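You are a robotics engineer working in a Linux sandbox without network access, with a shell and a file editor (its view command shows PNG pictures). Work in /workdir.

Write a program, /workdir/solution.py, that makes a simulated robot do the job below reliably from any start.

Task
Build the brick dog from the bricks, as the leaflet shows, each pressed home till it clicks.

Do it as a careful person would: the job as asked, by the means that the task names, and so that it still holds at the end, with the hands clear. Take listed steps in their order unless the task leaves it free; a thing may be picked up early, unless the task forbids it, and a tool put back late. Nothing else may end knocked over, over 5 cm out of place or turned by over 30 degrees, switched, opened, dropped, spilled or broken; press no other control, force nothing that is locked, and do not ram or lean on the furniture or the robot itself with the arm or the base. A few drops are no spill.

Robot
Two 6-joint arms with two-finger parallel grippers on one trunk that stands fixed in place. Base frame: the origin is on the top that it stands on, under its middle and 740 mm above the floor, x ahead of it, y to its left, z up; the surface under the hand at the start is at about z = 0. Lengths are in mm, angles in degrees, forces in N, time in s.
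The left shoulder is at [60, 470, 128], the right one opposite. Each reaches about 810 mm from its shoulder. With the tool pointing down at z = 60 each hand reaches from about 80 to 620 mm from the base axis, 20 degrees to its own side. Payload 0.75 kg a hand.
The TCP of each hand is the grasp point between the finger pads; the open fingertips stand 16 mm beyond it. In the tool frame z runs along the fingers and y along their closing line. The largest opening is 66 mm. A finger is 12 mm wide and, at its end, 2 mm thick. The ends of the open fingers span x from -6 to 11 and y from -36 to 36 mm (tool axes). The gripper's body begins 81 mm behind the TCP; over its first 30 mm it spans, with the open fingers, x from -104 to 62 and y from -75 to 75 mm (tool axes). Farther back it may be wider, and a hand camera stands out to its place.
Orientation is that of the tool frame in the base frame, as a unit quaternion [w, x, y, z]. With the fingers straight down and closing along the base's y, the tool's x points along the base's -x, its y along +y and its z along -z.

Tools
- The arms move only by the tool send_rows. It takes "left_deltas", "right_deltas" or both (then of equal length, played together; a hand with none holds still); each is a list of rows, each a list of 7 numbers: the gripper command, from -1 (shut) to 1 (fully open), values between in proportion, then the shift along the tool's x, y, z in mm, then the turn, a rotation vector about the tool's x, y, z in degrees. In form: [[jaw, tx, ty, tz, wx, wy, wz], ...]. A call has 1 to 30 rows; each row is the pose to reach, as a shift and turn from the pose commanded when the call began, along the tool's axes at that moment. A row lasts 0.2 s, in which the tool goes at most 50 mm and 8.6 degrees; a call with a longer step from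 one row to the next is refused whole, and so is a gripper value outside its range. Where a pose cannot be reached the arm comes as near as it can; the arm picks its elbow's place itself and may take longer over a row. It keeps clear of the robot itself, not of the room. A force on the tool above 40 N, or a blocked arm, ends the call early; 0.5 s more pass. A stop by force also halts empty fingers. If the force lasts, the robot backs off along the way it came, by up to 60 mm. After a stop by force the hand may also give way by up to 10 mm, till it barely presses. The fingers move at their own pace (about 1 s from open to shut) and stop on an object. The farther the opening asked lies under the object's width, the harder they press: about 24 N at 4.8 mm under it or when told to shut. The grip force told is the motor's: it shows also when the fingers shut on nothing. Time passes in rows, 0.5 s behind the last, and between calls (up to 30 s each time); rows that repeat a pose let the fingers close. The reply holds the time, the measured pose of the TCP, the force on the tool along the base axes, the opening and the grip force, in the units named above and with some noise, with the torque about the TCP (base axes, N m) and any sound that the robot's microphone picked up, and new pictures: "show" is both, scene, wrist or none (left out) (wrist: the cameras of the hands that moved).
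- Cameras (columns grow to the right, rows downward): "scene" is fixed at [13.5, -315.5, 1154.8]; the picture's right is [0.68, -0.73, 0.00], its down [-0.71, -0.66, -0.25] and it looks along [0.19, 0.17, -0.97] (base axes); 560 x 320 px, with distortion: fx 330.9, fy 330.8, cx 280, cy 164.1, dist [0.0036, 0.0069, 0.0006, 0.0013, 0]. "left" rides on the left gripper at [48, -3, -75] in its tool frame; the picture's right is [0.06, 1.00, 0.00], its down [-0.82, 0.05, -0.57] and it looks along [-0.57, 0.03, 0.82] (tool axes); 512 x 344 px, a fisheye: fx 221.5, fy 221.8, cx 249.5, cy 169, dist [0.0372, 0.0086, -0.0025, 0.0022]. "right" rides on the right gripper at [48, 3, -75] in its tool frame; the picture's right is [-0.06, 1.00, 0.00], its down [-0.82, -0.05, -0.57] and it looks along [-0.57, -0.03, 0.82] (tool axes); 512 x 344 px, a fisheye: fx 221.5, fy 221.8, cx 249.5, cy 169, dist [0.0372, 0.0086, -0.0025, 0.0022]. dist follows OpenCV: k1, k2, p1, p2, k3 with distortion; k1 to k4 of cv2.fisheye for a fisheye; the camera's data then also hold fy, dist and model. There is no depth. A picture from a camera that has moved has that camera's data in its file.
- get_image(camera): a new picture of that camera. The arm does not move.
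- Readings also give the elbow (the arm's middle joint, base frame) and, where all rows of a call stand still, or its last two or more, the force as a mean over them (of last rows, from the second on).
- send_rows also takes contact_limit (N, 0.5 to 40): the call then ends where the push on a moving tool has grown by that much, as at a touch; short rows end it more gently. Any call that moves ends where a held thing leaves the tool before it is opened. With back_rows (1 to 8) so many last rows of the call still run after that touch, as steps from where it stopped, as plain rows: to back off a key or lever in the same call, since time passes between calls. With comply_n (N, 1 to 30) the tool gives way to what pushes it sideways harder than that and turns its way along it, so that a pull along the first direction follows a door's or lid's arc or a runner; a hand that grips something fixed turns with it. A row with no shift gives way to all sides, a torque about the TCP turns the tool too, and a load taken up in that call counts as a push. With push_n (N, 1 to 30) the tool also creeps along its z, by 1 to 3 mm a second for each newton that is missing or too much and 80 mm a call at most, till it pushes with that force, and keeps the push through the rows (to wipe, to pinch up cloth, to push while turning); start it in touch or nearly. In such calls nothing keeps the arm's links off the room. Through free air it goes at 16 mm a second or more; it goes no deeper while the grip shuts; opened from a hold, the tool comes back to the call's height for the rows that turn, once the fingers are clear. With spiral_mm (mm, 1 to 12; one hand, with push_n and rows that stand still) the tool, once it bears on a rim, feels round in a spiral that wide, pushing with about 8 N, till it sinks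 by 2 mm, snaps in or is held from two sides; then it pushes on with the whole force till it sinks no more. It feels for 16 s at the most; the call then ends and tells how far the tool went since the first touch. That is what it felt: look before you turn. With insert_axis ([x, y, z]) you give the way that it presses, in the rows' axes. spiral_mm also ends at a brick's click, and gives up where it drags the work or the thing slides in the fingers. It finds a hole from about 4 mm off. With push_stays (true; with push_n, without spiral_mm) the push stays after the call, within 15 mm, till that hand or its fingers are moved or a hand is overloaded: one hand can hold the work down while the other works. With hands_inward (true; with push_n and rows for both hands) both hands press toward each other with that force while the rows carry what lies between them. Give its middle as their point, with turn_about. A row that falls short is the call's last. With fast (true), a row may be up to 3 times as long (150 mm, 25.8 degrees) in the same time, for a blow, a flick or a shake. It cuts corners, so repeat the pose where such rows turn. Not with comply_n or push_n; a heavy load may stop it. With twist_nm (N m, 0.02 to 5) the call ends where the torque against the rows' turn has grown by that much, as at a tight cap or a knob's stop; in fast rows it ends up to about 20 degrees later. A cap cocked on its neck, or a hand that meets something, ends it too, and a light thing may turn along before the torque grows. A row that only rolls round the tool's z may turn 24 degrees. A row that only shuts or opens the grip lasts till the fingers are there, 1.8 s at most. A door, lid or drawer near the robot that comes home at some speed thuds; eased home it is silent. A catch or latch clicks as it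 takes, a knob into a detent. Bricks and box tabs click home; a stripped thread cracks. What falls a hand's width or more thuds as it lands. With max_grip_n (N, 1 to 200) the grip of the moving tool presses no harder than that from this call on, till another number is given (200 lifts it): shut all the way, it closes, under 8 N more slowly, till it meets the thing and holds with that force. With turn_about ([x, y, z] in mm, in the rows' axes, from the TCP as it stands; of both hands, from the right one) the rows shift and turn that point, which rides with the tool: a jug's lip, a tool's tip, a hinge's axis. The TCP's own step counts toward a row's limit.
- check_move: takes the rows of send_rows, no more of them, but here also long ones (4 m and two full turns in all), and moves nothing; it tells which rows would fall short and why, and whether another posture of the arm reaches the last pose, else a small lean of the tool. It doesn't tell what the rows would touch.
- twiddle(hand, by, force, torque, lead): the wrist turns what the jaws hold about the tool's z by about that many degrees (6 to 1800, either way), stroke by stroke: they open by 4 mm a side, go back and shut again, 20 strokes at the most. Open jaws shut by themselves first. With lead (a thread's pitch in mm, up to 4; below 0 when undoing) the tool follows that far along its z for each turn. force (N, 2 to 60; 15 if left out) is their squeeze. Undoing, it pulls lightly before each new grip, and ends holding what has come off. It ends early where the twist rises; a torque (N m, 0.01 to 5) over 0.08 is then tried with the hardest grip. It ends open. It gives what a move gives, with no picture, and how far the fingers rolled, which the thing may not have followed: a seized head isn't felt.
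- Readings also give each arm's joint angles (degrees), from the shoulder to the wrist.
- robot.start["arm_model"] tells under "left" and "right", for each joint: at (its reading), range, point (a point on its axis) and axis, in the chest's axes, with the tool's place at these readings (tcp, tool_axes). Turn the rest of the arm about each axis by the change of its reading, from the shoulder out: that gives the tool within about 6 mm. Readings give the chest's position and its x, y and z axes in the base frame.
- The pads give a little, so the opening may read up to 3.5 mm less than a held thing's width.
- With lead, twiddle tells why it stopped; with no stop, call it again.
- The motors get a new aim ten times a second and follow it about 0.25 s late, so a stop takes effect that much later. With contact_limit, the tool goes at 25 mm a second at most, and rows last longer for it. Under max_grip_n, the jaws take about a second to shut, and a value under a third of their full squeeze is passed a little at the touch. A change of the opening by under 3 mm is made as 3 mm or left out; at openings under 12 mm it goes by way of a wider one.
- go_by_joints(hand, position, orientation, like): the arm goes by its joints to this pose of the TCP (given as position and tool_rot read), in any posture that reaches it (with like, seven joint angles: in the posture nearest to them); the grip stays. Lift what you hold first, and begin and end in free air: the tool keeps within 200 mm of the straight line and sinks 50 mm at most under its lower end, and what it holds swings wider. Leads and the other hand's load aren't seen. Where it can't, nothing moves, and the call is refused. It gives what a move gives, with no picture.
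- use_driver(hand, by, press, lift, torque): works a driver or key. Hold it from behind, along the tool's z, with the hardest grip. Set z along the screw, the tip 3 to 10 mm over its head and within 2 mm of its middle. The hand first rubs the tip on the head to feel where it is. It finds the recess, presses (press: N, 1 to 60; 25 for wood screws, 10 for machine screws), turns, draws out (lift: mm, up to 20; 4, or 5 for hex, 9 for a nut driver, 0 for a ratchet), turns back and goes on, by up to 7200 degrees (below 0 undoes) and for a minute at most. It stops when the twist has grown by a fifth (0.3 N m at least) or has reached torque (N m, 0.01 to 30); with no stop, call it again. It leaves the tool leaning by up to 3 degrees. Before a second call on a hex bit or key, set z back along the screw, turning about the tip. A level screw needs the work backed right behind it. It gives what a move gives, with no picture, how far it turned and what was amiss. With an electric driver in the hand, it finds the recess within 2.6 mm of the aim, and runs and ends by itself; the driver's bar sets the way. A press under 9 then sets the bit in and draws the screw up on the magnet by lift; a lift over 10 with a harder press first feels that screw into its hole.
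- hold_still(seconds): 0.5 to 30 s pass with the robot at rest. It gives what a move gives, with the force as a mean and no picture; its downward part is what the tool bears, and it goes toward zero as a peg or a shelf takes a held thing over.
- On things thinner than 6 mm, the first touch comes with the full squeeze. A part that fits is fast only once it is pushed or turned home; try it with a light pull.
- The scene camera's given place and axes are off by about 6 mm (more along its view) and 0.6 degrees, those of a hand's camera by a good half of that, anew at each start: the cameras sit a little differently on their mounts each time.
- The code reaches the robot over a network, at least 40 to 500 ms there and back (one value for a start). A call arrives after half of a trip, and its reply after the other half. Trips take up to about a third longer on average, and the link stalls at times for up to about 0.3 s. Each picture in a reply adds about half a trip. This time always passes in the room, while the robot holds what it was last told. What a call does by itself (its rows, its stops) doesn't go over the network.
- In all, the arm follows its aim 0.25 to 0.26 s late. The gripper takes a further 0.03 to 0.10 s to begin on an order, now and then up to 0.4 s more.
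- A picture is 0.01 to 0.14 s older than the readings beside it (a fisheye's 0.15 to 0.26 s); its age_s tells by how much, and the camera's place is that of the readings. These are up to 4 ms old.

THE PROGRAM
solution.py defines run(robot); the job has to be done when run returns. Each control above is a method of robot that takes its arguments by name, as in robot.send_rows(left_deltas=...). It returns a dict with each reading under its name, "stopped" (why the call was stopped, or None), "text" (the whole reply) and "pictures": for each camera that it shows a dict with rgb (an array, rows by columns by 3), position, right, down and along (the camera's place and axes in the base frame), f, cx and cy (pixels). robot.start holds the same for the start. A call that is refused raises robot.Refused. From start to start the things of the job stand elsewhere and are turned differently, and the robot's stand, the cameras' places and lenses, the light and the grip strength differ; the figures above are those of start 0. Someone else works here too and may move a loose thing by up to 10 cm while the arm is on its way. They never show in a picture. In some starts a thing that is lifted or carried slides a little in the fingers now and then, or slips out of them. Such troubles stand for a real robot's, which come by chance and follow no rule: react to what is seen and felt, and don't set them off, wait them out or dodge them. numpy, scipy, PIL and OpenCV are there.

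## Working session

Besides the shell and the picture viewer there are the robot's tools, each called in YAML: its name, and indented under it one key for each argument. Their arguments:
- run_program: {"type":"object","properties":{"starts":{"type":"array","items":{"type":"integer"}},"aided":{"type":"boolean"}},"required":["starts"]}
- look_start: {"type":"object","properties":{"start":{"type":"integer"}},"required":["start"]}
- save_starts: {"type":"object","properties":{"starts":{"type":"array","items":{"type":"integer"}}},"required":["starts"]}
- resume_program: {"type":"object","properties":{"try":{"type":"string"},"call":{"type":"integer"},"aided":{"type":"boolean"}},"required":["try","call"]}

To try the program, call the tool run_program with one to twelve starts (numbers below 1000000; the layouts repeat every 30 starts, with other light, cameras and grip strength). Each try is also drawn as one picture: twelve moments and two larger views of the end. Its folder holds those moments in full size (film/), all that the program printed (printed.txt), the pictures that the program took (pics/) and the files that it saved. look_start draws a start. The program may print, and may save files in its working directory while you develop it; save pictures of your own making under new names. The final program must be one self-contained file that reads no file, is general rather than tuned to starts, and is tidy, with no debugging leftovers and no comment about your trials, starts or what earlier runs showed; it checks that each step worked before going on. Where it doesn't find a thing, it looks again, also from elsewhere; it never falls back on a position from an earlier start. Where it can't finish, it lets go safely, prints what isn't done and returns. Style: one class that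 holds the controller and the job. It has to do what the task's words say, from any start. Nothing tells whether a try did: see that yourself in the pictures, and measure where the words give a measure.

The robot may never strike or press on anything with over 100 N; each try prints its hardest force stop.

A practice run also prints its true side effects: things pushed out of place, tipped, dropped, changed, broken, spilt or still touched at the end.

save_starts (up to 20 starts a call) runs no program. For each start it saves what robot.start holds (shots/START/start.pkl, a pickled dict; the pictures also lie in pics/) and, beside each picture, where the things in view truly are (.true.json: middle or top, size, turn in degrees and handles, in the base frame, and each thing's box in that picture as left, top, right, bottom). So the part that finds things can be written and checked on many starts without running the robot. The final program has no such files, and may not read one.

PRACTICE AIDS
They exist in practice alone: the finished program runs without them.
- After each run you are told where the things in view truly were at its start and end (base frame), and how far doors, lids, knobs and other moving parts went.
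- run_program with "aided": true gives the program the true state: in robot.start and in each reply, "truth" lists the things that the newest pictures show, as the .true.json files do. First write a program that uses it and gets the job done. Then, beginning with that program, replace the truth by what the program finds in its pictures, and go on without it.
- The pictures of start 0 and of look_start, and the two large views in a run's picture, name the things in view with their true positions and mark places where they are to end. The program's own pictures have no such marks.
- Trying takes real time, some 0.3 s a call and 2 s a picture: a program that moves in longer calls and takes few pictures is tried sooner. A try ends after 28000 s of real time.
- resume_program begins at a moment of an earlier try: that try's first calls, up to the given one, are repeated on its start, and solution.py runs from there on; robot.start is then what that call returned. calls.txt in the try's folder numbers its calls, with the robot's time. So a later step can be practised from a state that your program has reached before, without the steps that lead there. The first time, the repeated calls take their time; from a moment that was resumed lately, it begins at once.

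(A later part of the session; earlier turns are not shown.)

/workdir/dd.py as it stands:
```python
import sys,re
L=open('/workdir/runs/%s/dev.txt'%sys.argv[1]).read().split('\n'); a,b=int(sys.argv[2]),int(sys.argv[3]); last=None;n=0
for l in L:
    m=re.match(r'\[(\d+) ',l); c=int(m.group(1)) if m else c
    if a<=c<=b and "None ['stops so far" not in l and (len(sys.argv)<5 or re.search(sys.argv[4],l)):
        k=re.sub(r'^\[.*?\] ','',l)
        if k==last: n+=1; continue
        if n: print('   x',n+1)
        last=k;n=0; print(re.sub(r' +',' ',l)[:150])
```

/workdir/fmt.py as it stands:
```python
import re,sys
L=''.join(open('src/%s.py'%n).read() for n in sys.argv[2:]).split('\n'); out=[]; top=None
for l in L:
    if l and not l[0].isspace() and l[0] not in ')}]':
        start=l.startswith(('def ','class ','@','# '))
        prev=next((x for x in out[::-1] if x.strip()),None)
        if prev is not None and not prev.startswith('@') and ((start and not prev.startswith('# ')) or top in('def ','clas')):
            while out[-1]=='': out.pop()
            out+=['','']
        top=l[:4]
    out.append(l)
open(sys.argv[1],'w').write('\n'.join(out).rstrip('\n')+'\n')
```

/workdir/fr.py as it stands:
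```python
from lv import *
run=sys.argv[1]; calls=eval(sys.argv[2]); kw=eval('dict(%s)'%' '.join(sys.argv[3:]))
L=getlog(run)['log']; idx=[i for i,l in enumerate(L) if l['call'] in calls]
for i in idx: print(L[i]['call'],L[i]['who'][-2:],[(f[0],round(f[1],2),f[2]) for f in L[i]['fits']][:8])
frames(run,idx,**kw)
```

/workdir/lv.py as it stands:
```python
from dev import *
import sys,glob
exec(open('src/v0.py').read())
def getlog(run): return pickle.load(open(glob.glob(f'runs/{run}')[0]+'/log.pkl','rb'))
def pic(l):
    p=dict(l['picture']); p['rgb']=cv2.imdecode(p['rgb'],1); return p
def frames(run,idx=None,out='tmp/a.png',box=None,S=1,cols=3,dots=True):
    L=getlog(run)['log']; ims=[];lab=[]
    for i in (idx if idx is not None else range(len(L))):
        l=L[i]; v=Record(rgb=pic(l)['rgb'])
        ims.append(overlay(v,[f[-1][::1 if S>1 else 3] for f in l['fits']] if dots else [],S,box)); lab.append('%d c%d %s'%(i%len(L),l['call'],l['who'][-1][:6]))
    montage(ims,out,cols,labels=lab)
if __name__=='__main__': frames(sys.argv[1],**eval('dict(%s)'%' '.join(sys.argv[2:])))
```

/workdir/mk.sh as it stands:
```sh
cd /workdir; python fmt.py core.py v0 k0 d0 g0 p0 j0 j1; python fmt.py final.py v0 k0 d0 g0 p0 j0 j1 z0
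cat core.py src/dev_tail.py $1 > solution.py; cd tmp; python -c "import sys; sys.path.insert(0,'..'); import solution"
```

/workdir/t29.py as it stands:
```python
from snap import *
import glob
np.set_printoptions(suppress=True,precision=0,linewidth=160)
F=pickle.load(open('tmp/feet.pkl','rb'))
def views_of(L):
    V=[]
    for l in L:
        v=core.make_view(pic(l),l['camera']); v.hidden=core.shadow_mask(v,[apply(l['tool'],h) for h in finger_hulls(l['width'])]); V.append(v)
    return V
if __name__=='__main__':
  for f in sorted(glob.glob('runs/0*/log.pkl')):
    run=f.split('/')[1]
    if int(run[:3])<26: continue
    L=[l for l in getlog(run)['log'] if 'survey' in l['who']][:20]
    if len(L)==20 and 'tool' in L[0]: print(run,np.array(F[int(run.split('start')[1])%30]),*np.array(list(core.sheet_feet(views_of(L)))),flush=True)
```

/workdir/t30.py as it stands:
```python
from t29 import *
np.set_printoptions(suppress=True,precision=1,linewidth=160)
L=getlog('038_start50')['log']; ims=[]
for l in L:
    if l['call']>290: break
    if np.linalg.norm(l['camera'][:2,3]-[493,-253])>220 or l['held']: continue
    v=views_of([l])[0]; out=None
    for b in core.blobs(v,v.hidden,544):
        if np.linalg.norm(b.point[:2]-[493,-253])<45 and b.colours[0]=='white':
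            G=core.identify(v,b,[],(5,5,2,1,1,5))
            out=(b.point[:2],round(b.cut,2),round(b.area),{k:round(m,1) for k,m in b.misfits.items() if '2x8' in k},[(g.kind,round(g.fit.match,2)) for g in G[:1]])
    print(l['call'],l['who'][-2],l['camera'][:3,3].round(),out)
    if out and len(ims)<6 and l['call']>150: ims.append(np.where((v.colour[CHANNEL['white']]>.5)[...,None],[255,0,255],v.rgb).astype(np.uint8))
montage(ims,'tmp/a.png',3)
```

View /workdir/tmp/a.png

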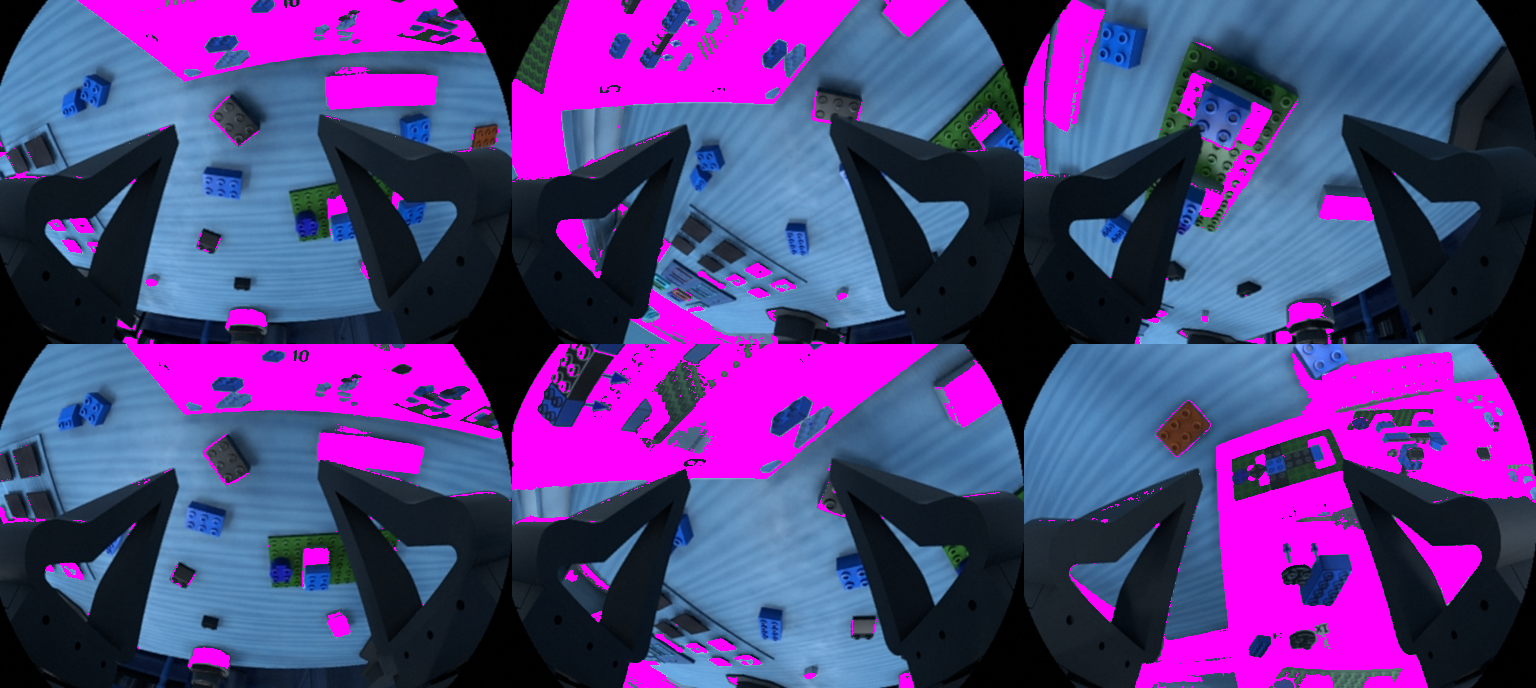

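```bash
cd /workdir && grep -n "^def \|^[A-Z_, ]* = " src/v0.py | cut -c1-150; sed -n '/^CHANNEL\|^COLOURS/,/^def project/p' src/v0.py | head -90
```

```text
13:PITCH, BRICK, PLATE, GAP = 16.0, 19.2, 6.4, 0.1
14:STUD_HEIGHT, STUD_RADIUS, STUD_BORE, SLOPE_LIP, WALL = 4.3, 4.7, 2.9, 6.7, 2.6
15:KINDS = {  # colour, studs along and across, height, form
31:COLOURS = {  # linear RGB, as a multiple of the table's wood
35:GLARE = (0.53, 1.0, 2.3)
36:CHANNEL = {name: i for i, name in enumerate(COLOURS)}
37:TABLE_LOW, TABLE_STEP, TABLE_SIZE = np.array([-3.6, -3.6, -5.0]), np.array([0.05, 0.05, 0.25]), np.array([144, 144, 28])
39:def pose(position=(0, 0, 0), rotation=None):
40:    T = np.eye(4)
46:def turn(x=0.0, y=0.0, z=0.0):
49:def flat(x, y, z, yaw):
52:def inverse(T):
55:def apply(T, points):
58:def from_twist(v):
61:def to_twist(T):
64:def unit(v):
67:def project(view, p):
85:def rays(view, uv):
90:def colour_cell(relative):
97:def colour_table():
114:def colour_maps(view):
133:def make_view(picture, camera=None):
151:def sample(image, uv, mode=cv2.INTER_LINEAR):
158:def ring(radius, z, count):
163:def line(a, b, spacing=1.6):
170:def joined(curves):
175:def shape(kind):
206:def behind_solid(planes, points, eye, margin=0.15):
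215:def behind_studs(studs, points, eye):
228:def visible_edges(view, T, parts, covers=(), details=True):
251:def linearise(view, T, edges):
254:    J = np.stack([(project(view, p + 0.01 * T[:3, k]) - uv) / 0.01 for k in range(3)], -1)
260:def edge_strength(view, uv, normal):
266:def nearest_edges(view, uv, normal, reach):
277:def fit_edges(view, T, parts, covers, spread, reaches=(4, 4, 3, 3, 2, 2, 1.5, 1.5, 1.5)):
287:        T = T @ from_twist(step)
289:    H = H - stiffness + np.eye(6) / 15 ** 2
293:def first_colour(parts, eye, directions):
305:def colour_borders(view, T, parts, covers=()):
313:def nearest_borders(view, uv, normal, borders, reach):
327:def solve_step(A, offset, trust, stiffness, drift, reach):
331:        H = A.T @ (A * w[:, None]) + stiffness
335:def fit_borders(view, T, parts, covers=(), spread=(10, 10, 5, 2, 2, 5), reaches=(30, 20, 12, 8, 5, 5)):
345:        T = T @ from_twist(step)
348:TIP_FRONT, TIP_BACK, TIP_OUTER = (8.0, -0.07, 16.0), (-1.8, -0.07, 16.0), (8.0, 1.6, 16.0)
349:ROOT_BACK, ROOT_OUTER = (-27.7, 7.1, -55.0), (18.0, 24.3, -35.0)
350:FINGER_HULLS = (
356:def finger_shapes():
364:def finger_covers(tool, width):
367:def fit_fingers(view, T, width):
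COLOURS = {  # linear RGB, as a multiple of the table's wood
    'wood': (1.0, 1.0, 1.0), 'green': (0.04, 0.58, 0.22), 'white': (1.3, 1.9, 3.3), 'orange': (1.3, 0.42, 0.035),
    'red': (0.66, 0.045, 0.035), 'blue': (0.02, 0.15, 1.38), 'black': (0.04, 0.052, 0.085),
}
GLARE = (0.53, 1.0, 2.3)
CHANNEL = {name: i for i, name in enumerate(COLOURS)}
TABLE_LOW, TABLE_STEP, TABLE_SIZE = np.array([-3.6, -3.6, -5.0]), np.array([0.05, 0.05, 0.25]), np.array([144, 144, 28])

def pose(position=(0, 0, 0), rotation=None):
    T = np.eye(4)
    T[:3, 3] = position
    if rotation is not None:
        T[:3, :3] = rotation
    return T

def turn(x=0.0, y=0.0, z=0.0):
    return Rotation.from_rotvec([x, y, z], degrees=True).as_matrix()

def flat(x, y, z, yaw):
    return pose((x, y, z), turn(z=yaw))

def inverse(T):
    return pose(-T[:3, :3].T @ T[:3, 3], T[:3, :3].T)

def apply(T, points):
    return points @ T[:3, :3].T + T[:3, 3]

def from_twist(v):
    return pose(v[:3], turn(*v[3:]))

def to_twist(T):
    return np.r_[T[:3, 3], Rotation.from_matrix(T[:3, :3]).as_rotvec(degrees=True)]

def unit(v):
    return v / np.maximum(np.linalg.norm(v, axis=-1, keepdims=True), 1e-9)

def project(view, p):
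```

```bash
cd /workdir && export OMP_NUM_THREADS=1 OPENBLAS_NUM_THREADS=1 && sed -n 90,150p src/v0.py; cat > t31.py <<'E'
from t29 import *
L=getlog('038_start50')['log']; ims=[]; lab=[]
for l in L:
    if l['call'] in eval(sys.argv[1]):
        v=views_of([l])[0]; im=v.rgb.copy(); ims.append(im); lab.append(str(l['call']))
        pal=np.array([(190,150,100),(0,160,0),(255,255,255),(255,130,0),(220,0,0),(0,0,255),(0,0,0)],float)
        ims.append((np.stack(v.colour,-1)[...,:7]@pal).clip(0,255).astype(np.uint8)); lab.append('')
cv2.imwrite('tmp/a.png',np.vstack([np.hstack(ims[k::2]) for k in (0,1)])[...,::-1])
E
python t31.py "(7,250,266)"
```

```text
def colour_cell(relative):
    logs = np.log(relative)
    key = np.stack([logs[..., 0] - logs[..., 1], logs[..., 2] - logs[..., 1], logs.mean(-1)], -1)
    cell = np.clip(((key - TABLE_LOW) / TABLE_STEP).astype(int), 0, TABLE_SIZE - 1)
    return np.ravel_multi_index(tuple(np.moveaxis(cell, -1, 0)), TABLE_SIZE)

@lru_cache(None)
def colour_table():
    rng, count, layers = np.random.default_rng(0), 200000, []
    for name, albedo in COLOURS.items():
        wood = name == 'wood'
        light = np.where(rng.random(count) < (0.8 if wood else 0.5), rng.normal(0, 0.3, count), rng.normal(-0.8, 0.55, count))
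        shade = np.exp(light[:, None] + np.minimum(light, 0.3)[:, None] * np.array([-0.1, 0, 0.16]))
        if name == 'black':  # its sides mirror the table
            shade *= np.exp(np.maximum(rng.uniform(-1.2, 1.2, (count, 1)), 0) * [0.45, 0, -0.8])
        gloss = np.exp(np.minimum(rng.normal(-4.5, 1.2 if wood else 2.1, count) + light, -1.7 if wood else 0.5))
        value = shade * albedo + gloss[:, None] * GLARE
        value *= np.exp(rng.normal(0, 0.05, (count, 1)) * [-0.5, 0, 1] + rng.normal(0, 0.02, (count, 3)))
        value = np.maximum(value + rng.normal(0, 0.003, (count, 3)) * [0.5, 1, 2.5], 0) + np.array([0.001, 0.002, 0.005])
        cells = np.bincount(colour_cell(value), minlength=TABLE_SIZE.prod()).reshape(TABLE_SIZE).astype(np.float32)
        layers.append((gaussian_filter(cells, 0.7) + 0.02 * gaussian_filter(cells, (3, 3, 1.5)) + 1e-5) * (3 if wood else 1))
    table = np.stack(layers, -1).reshape(-1, len(COLOURS))
    return table / table.sum(1, keepdims=True)

def colour_maps(view):
    linear = (cv2.GaussianBlur(view.rgb.astype(np.float32), (0, 0), 0.6) / 255 + 0.02) ** 2.2
    x, y = np.meshgrid(np.arange(0, 520, 8.0), np.arange(-640, 400, 8.0))
    uv = project(view, apply(inverse(view.camera), np.c_[x.ravel(), y.ravel(), np.zeros(x.size)]))
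    uv = np.vstack([uv, np.mgrid[130:390:8, 10:150:8].reshape(2, -1).T]) if view.fisheye else uv
    pixels = sample(linear, uv[sample(view.usable, uv, cv2.INTER_NEAREST) > 0])
    pixels = pixels[pixels[:, 1] > 0.03]
    chroma = np.log(pixels[:, ::2] / pixels[:, 1:2])
    centre = np.log([1.9, 0.4])
    for radius in (0.35, 0.2, 0.15):
        near = np.linalg.norm(chroma - centre, axis=1) < radius
        if near.sum() < 10:
            break
        centre = np.median(chroma[near], 0)
    level = np.median(pixels[near, 1]) if near.any() else 0.18
    wood = level * np.exp([centre[0], 0, centre[1]])
    chances = colour_table()[colour_cell(linear / wood)]
    return [np.ascontiguousarray(chances[..., k]) for k in range(len(COLOURS))]

def make_view(picture, camera=None):
    axes = np.array([picture['right'], picture['down'], picture['along']], float).T
    view = Record(rgb=np.ascontiguousarray(picture['rgb'][..., :3]), fisheye=picture.get('model') == 'fisheye',
                  dist=np.array(picture.get('dist', np.zeros(5)), float),
                  K=np.array([[picture['f'], 0, picture['cx']], [0, picture.get('fy', picture['f']), picture['cy']], [0, 0, 1.0]]),
                  camera=pose(picture['position'], Rotation.from_matrix(axes).as_matrix()) if camera is None else camera)
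    tone = cv2.GaussianBlur(np.sqrt(view.rgb.astype(np.float32) + 8) * 20, (0, 0), 0.6)
    view.gx = cv2.Scharr(tone, cv2.CV_32F, 1, 0) / 32
    view.gy = cv2.Scharr(tone, cv2.CV_32F, 0, 1) / 32
    h, w = view.rgb.shape[:2]
    view.usable = np.zeros((h, w), np.uint8)
    view.usable[2:-2, 2:-2] = 1
    if view.fisheye:
        v, u = np.mgrid[:h, :w]
        view.usable[np.hypot(u - picture['cx'], v - picture['cy']) > 255] = 0
    view.colour = colour_maps(view)
    return view
```

View /workdir/tmp/a.png

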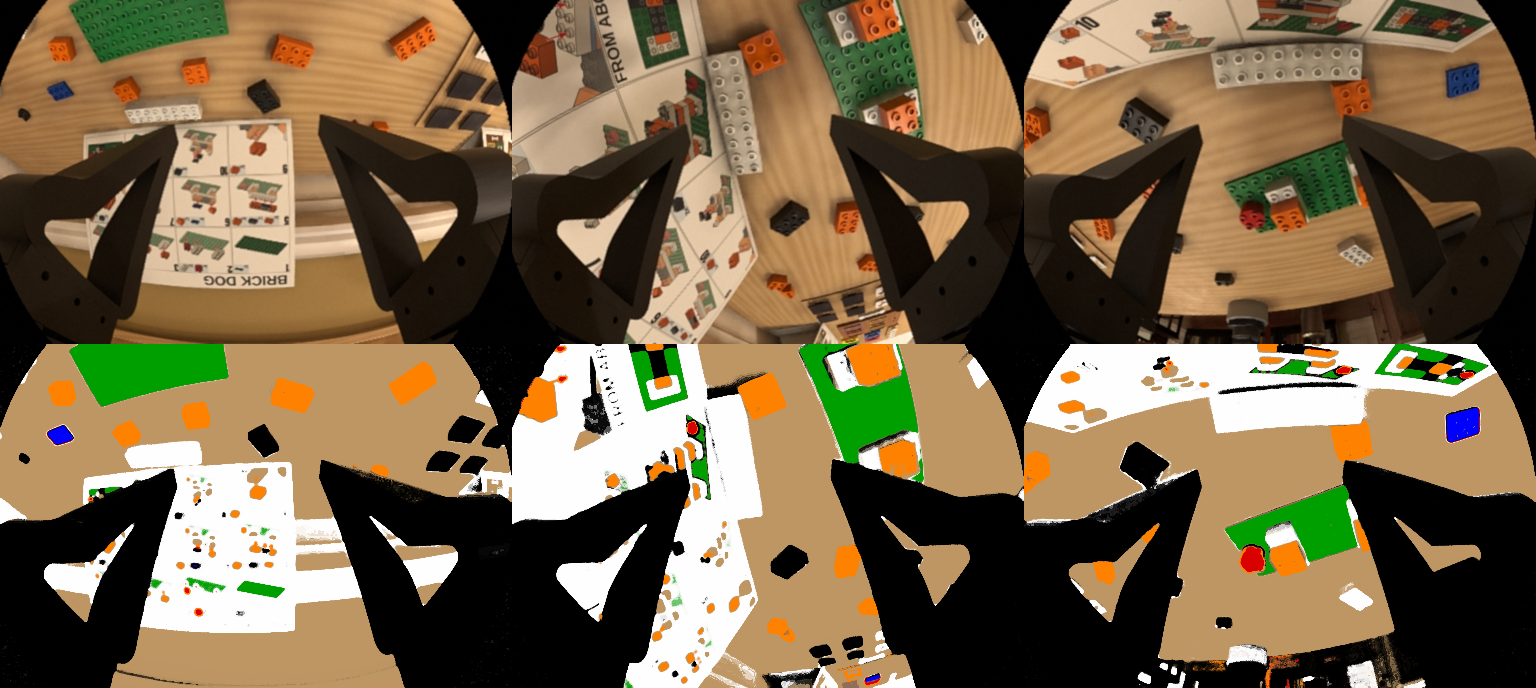

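```bash
cd /workdir && python dd.py 038_start50 186 250 | cut -c1-140 | grep -v "fallen" | tail -22; python fr.py 038_start50 "(202,208,213,222,228,229,236,239,243,244,246,248)" "S=0.75,cols=4,dots=False" > /dev/null
```

```text
[216 656] look at [418.64 557.8 ] 105
[217 659] look at [517.82 394.67] 105
[218 662] look at [475.25 560.25] 105
[219 668] look at [159.87 -23.43] 105
[221 678] look at [482.03 -88.7 ] 105
[222 682] look at [ -58.33 -752.24] 105
[225 704] look at [ 285.3 -274.03] 105
[227 716] look at [ 499.11 -377.39] 105
   x 2
[229 723] look at [642.36 -34.67] 105
[232 741] STRAY True [ 11.26 -17.67 -40.11 -2.13 3.08 -2.18] go
[236 749] look at [ 317.91 -335.56] 105
[239 762] look at [ 283.85 -228.06] 105
   x 2
[242 776] SETBACK the white 2x8 stands nowhere on the table
[242 776] look at [ 333.18 -233.23] 170
[243 781] look at [ 458.22 -361.83] 135
[244 789] look at [ 458.22 -361.83] 135
[246 798] look at [ 458.22 -361.83] 135
[248 810] CONFIRM [ 458.22 -361.83 50.06] NO
[248 810] look at [ 446.14 -283.65] 145
[250 824] look at [ 446.14 -283.65] 145
```

View /workdir/tmp/a.png

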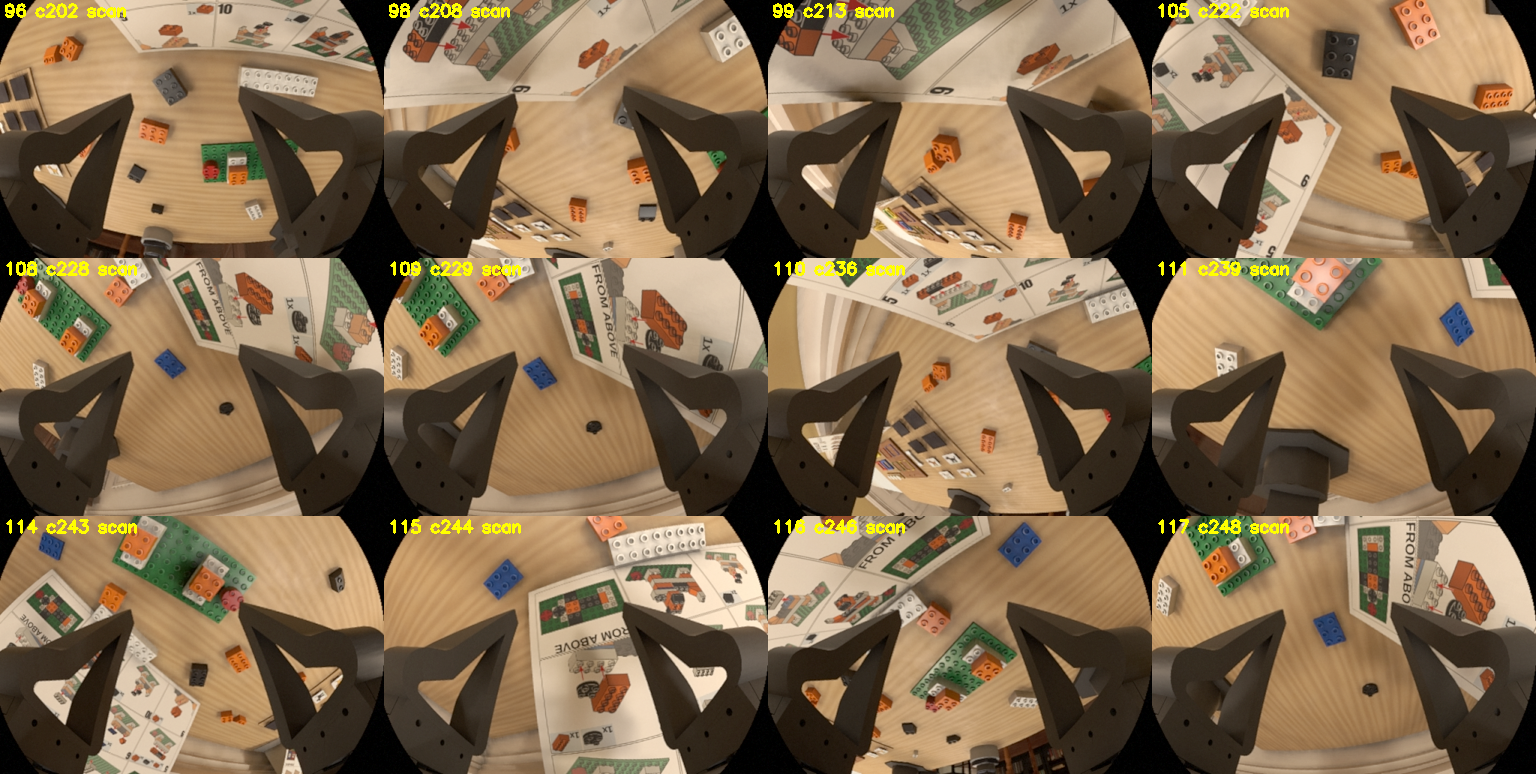

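```bash
cd /workdir && export OMP_NUM_THREADS=1 OPENBLAS_NUM_THREADS=1 && sed -i "s/if np.linalg.norm(l\['camera'\]\[:2,3\]-\[493,-253\])>220 or l\['held'\]: continue/if 'survey' not in l['who'] or l['call']<150: continue/" t30.py && python t30.py | grep -v None; python dd.py 038_start45 300 312 | cut -c1-170;  python dd.py 038_start48 300 312 | cut -c1-170; python dd.py 038_start48 570 637 | cut -c1-250
```

```text
165 survey [ 233. -108.  300.] (array([ 500.6, -230.2]), np.float64(0.18), 2998, {'white 2x8': np.float64(2.5)}, [])
166 survey [ 259. -105.  279.] (array([ 497.8, -254.6]), np.float64(0.02), 5539, {'white 2x8': np.float64(0.9)}, [('white 2x8', 0.48)])
167 survey [ 195. -106.  309.] (array([ 497.5, -255.6]), np.float64(0.08), 5030, {'white 2x8': np.float64(1.0)}, [('white 2x8', 0.42)])
168 survey [ 228. -107.  314.] (array([ 497.6, -256. ]), np.float64(0.0), 6084, {'white 2x8': np.float64(1.4)}, [('white 2x8', 0.47)])
169 survey [ 231. -314.  315.] (array([ 496.5, -254.8]), np.float64(0.0), 5740, {'white 2x8': np.float64(1.4)}, [('white 2x8', 0.49)])
170 survey [ 198. -316.  310.] (array([ 497.1, -255.7]), np.float64(0.0), 5224, {'white 2x8': np.float64(1.0)}, [])
171 survey [ 259. -316.  282.] (array([ 497.6, -256.2]), np.float64(0.0), 5562, {'white 2x8': np.float64(1.4)}, [('white 2x8', 0.48)])
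172 survey [ 237. -317.  297.] (array([ 497.7, -256.8]), np.float64(0.07), 5292, {'white 2x8': np.float64(1.7)}, [('white 2x8', 0.49)])
174 survey [ 259. -497.  283.] (array([ 496.6, -261.1]), np.float64(0.14), 5032, {'white 2x8': np.float64(3.1)}, [('white 2x8', 0.47)])
[303 663] press 7/0.3 9/0.6 17/3.3 20/3.6 25/3.8 click -2/3.9
[305 666] DONE 6 orange 2x3 pushes 0 pops 0 asks 24
[305 666] plan black 2x3 [398.07 25.45 -55.92] left cost 1.3/0.4 (0, 0, -8, 0) 
[307 673] dog moved [236.65 -61.93 490.29] [236.6 -58.28 131.13]
[307 673] rejected black 2x3 0.66 301 [-2.79 -0.08 -4.53 -0.14 0.58 -0.08]
[309 678] SETBACK the black 2x3 is not under the fingers
[310 680] plan black 2x3 [398.98 24.81 -55.94] left cost 1.8/1.8 (0, 0, -16, 0) 
[308 773] rejected base 0.57 1689 [ 1.06 0.14 -3.92 0.05 -0.14 -0.06]
[308 773] UNSEEN dog [('held', 0.57, 274), ('base', 0.57, 1689)]
[308 773] SETBACK the plate is not where it was
[308 773] look at [404.51 45.58] 230
[572 1399] look at [315.44 99.79] 105
[573 1403] reply ["left hand out of reach, approached as far as the arm can: row 7 (row 7: the arm can't take that pose from this posture; short by 2.
[577 1411] look at [352.14 142.3 ] 105
[579 1420] look at [558.24 278.86] 105
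[581 1427] plan black slope [562.68 280.41 56.31] left cost 1.1/0.4 (0, 0, -8, 0) 
[590 1454] grip 0.68 183 [ 0.38 0.09 2.34 -0.32 0.62 -0.1 ]
[595 1470] reply ['heard: click']
[596 1473] reply ['heard: pop']
[597 1475] rejected base 0.49 1695 [-0.1 3.14 2.14 2.1 -0. 0.37]
[597 1475] UNSEEN dog [('held', 0.51, 140), ('base', 0.49, 1695)]
[597 1475] lying aside 0.60 above 2.54 [-0.35 0.49 2.52 0.06 0.1 0.32] F 4.7 n 3 m 0.51 0.49
[599 1479] look at [401.27 42.68] 230
[601 1485] TOP PRESS 15 standing [ 0.85 0.04 1.36 -0.1 0.1 0.17]
[617 1511] reply ['stopped in row 1 (left hand): the force on the tool passed its limit at 43 N (the readings are from after the stop); the commanded 
[618 1512] press 8/0.0 11/0.1 23/0.1 27/0.1 33/0.1 35/0.1 37/0.1 36/0.0 34/0.0 -1/0.1 3/-4.2
[622 1517] TOP PRESS 17 standing [ 0.7 0.96 -2.27 -0.63 -0.36 -1.61]
[635 1542] press 18/0.3 18/0.3 20/0.3 31/0.3 28/0.3 click 1/0.1
[636 1544] DONE 17 black slope pushes 2 pops 1 asks 20
```

```bash
cd /workdir && sh mk.sh
```

```text
(no output)
```

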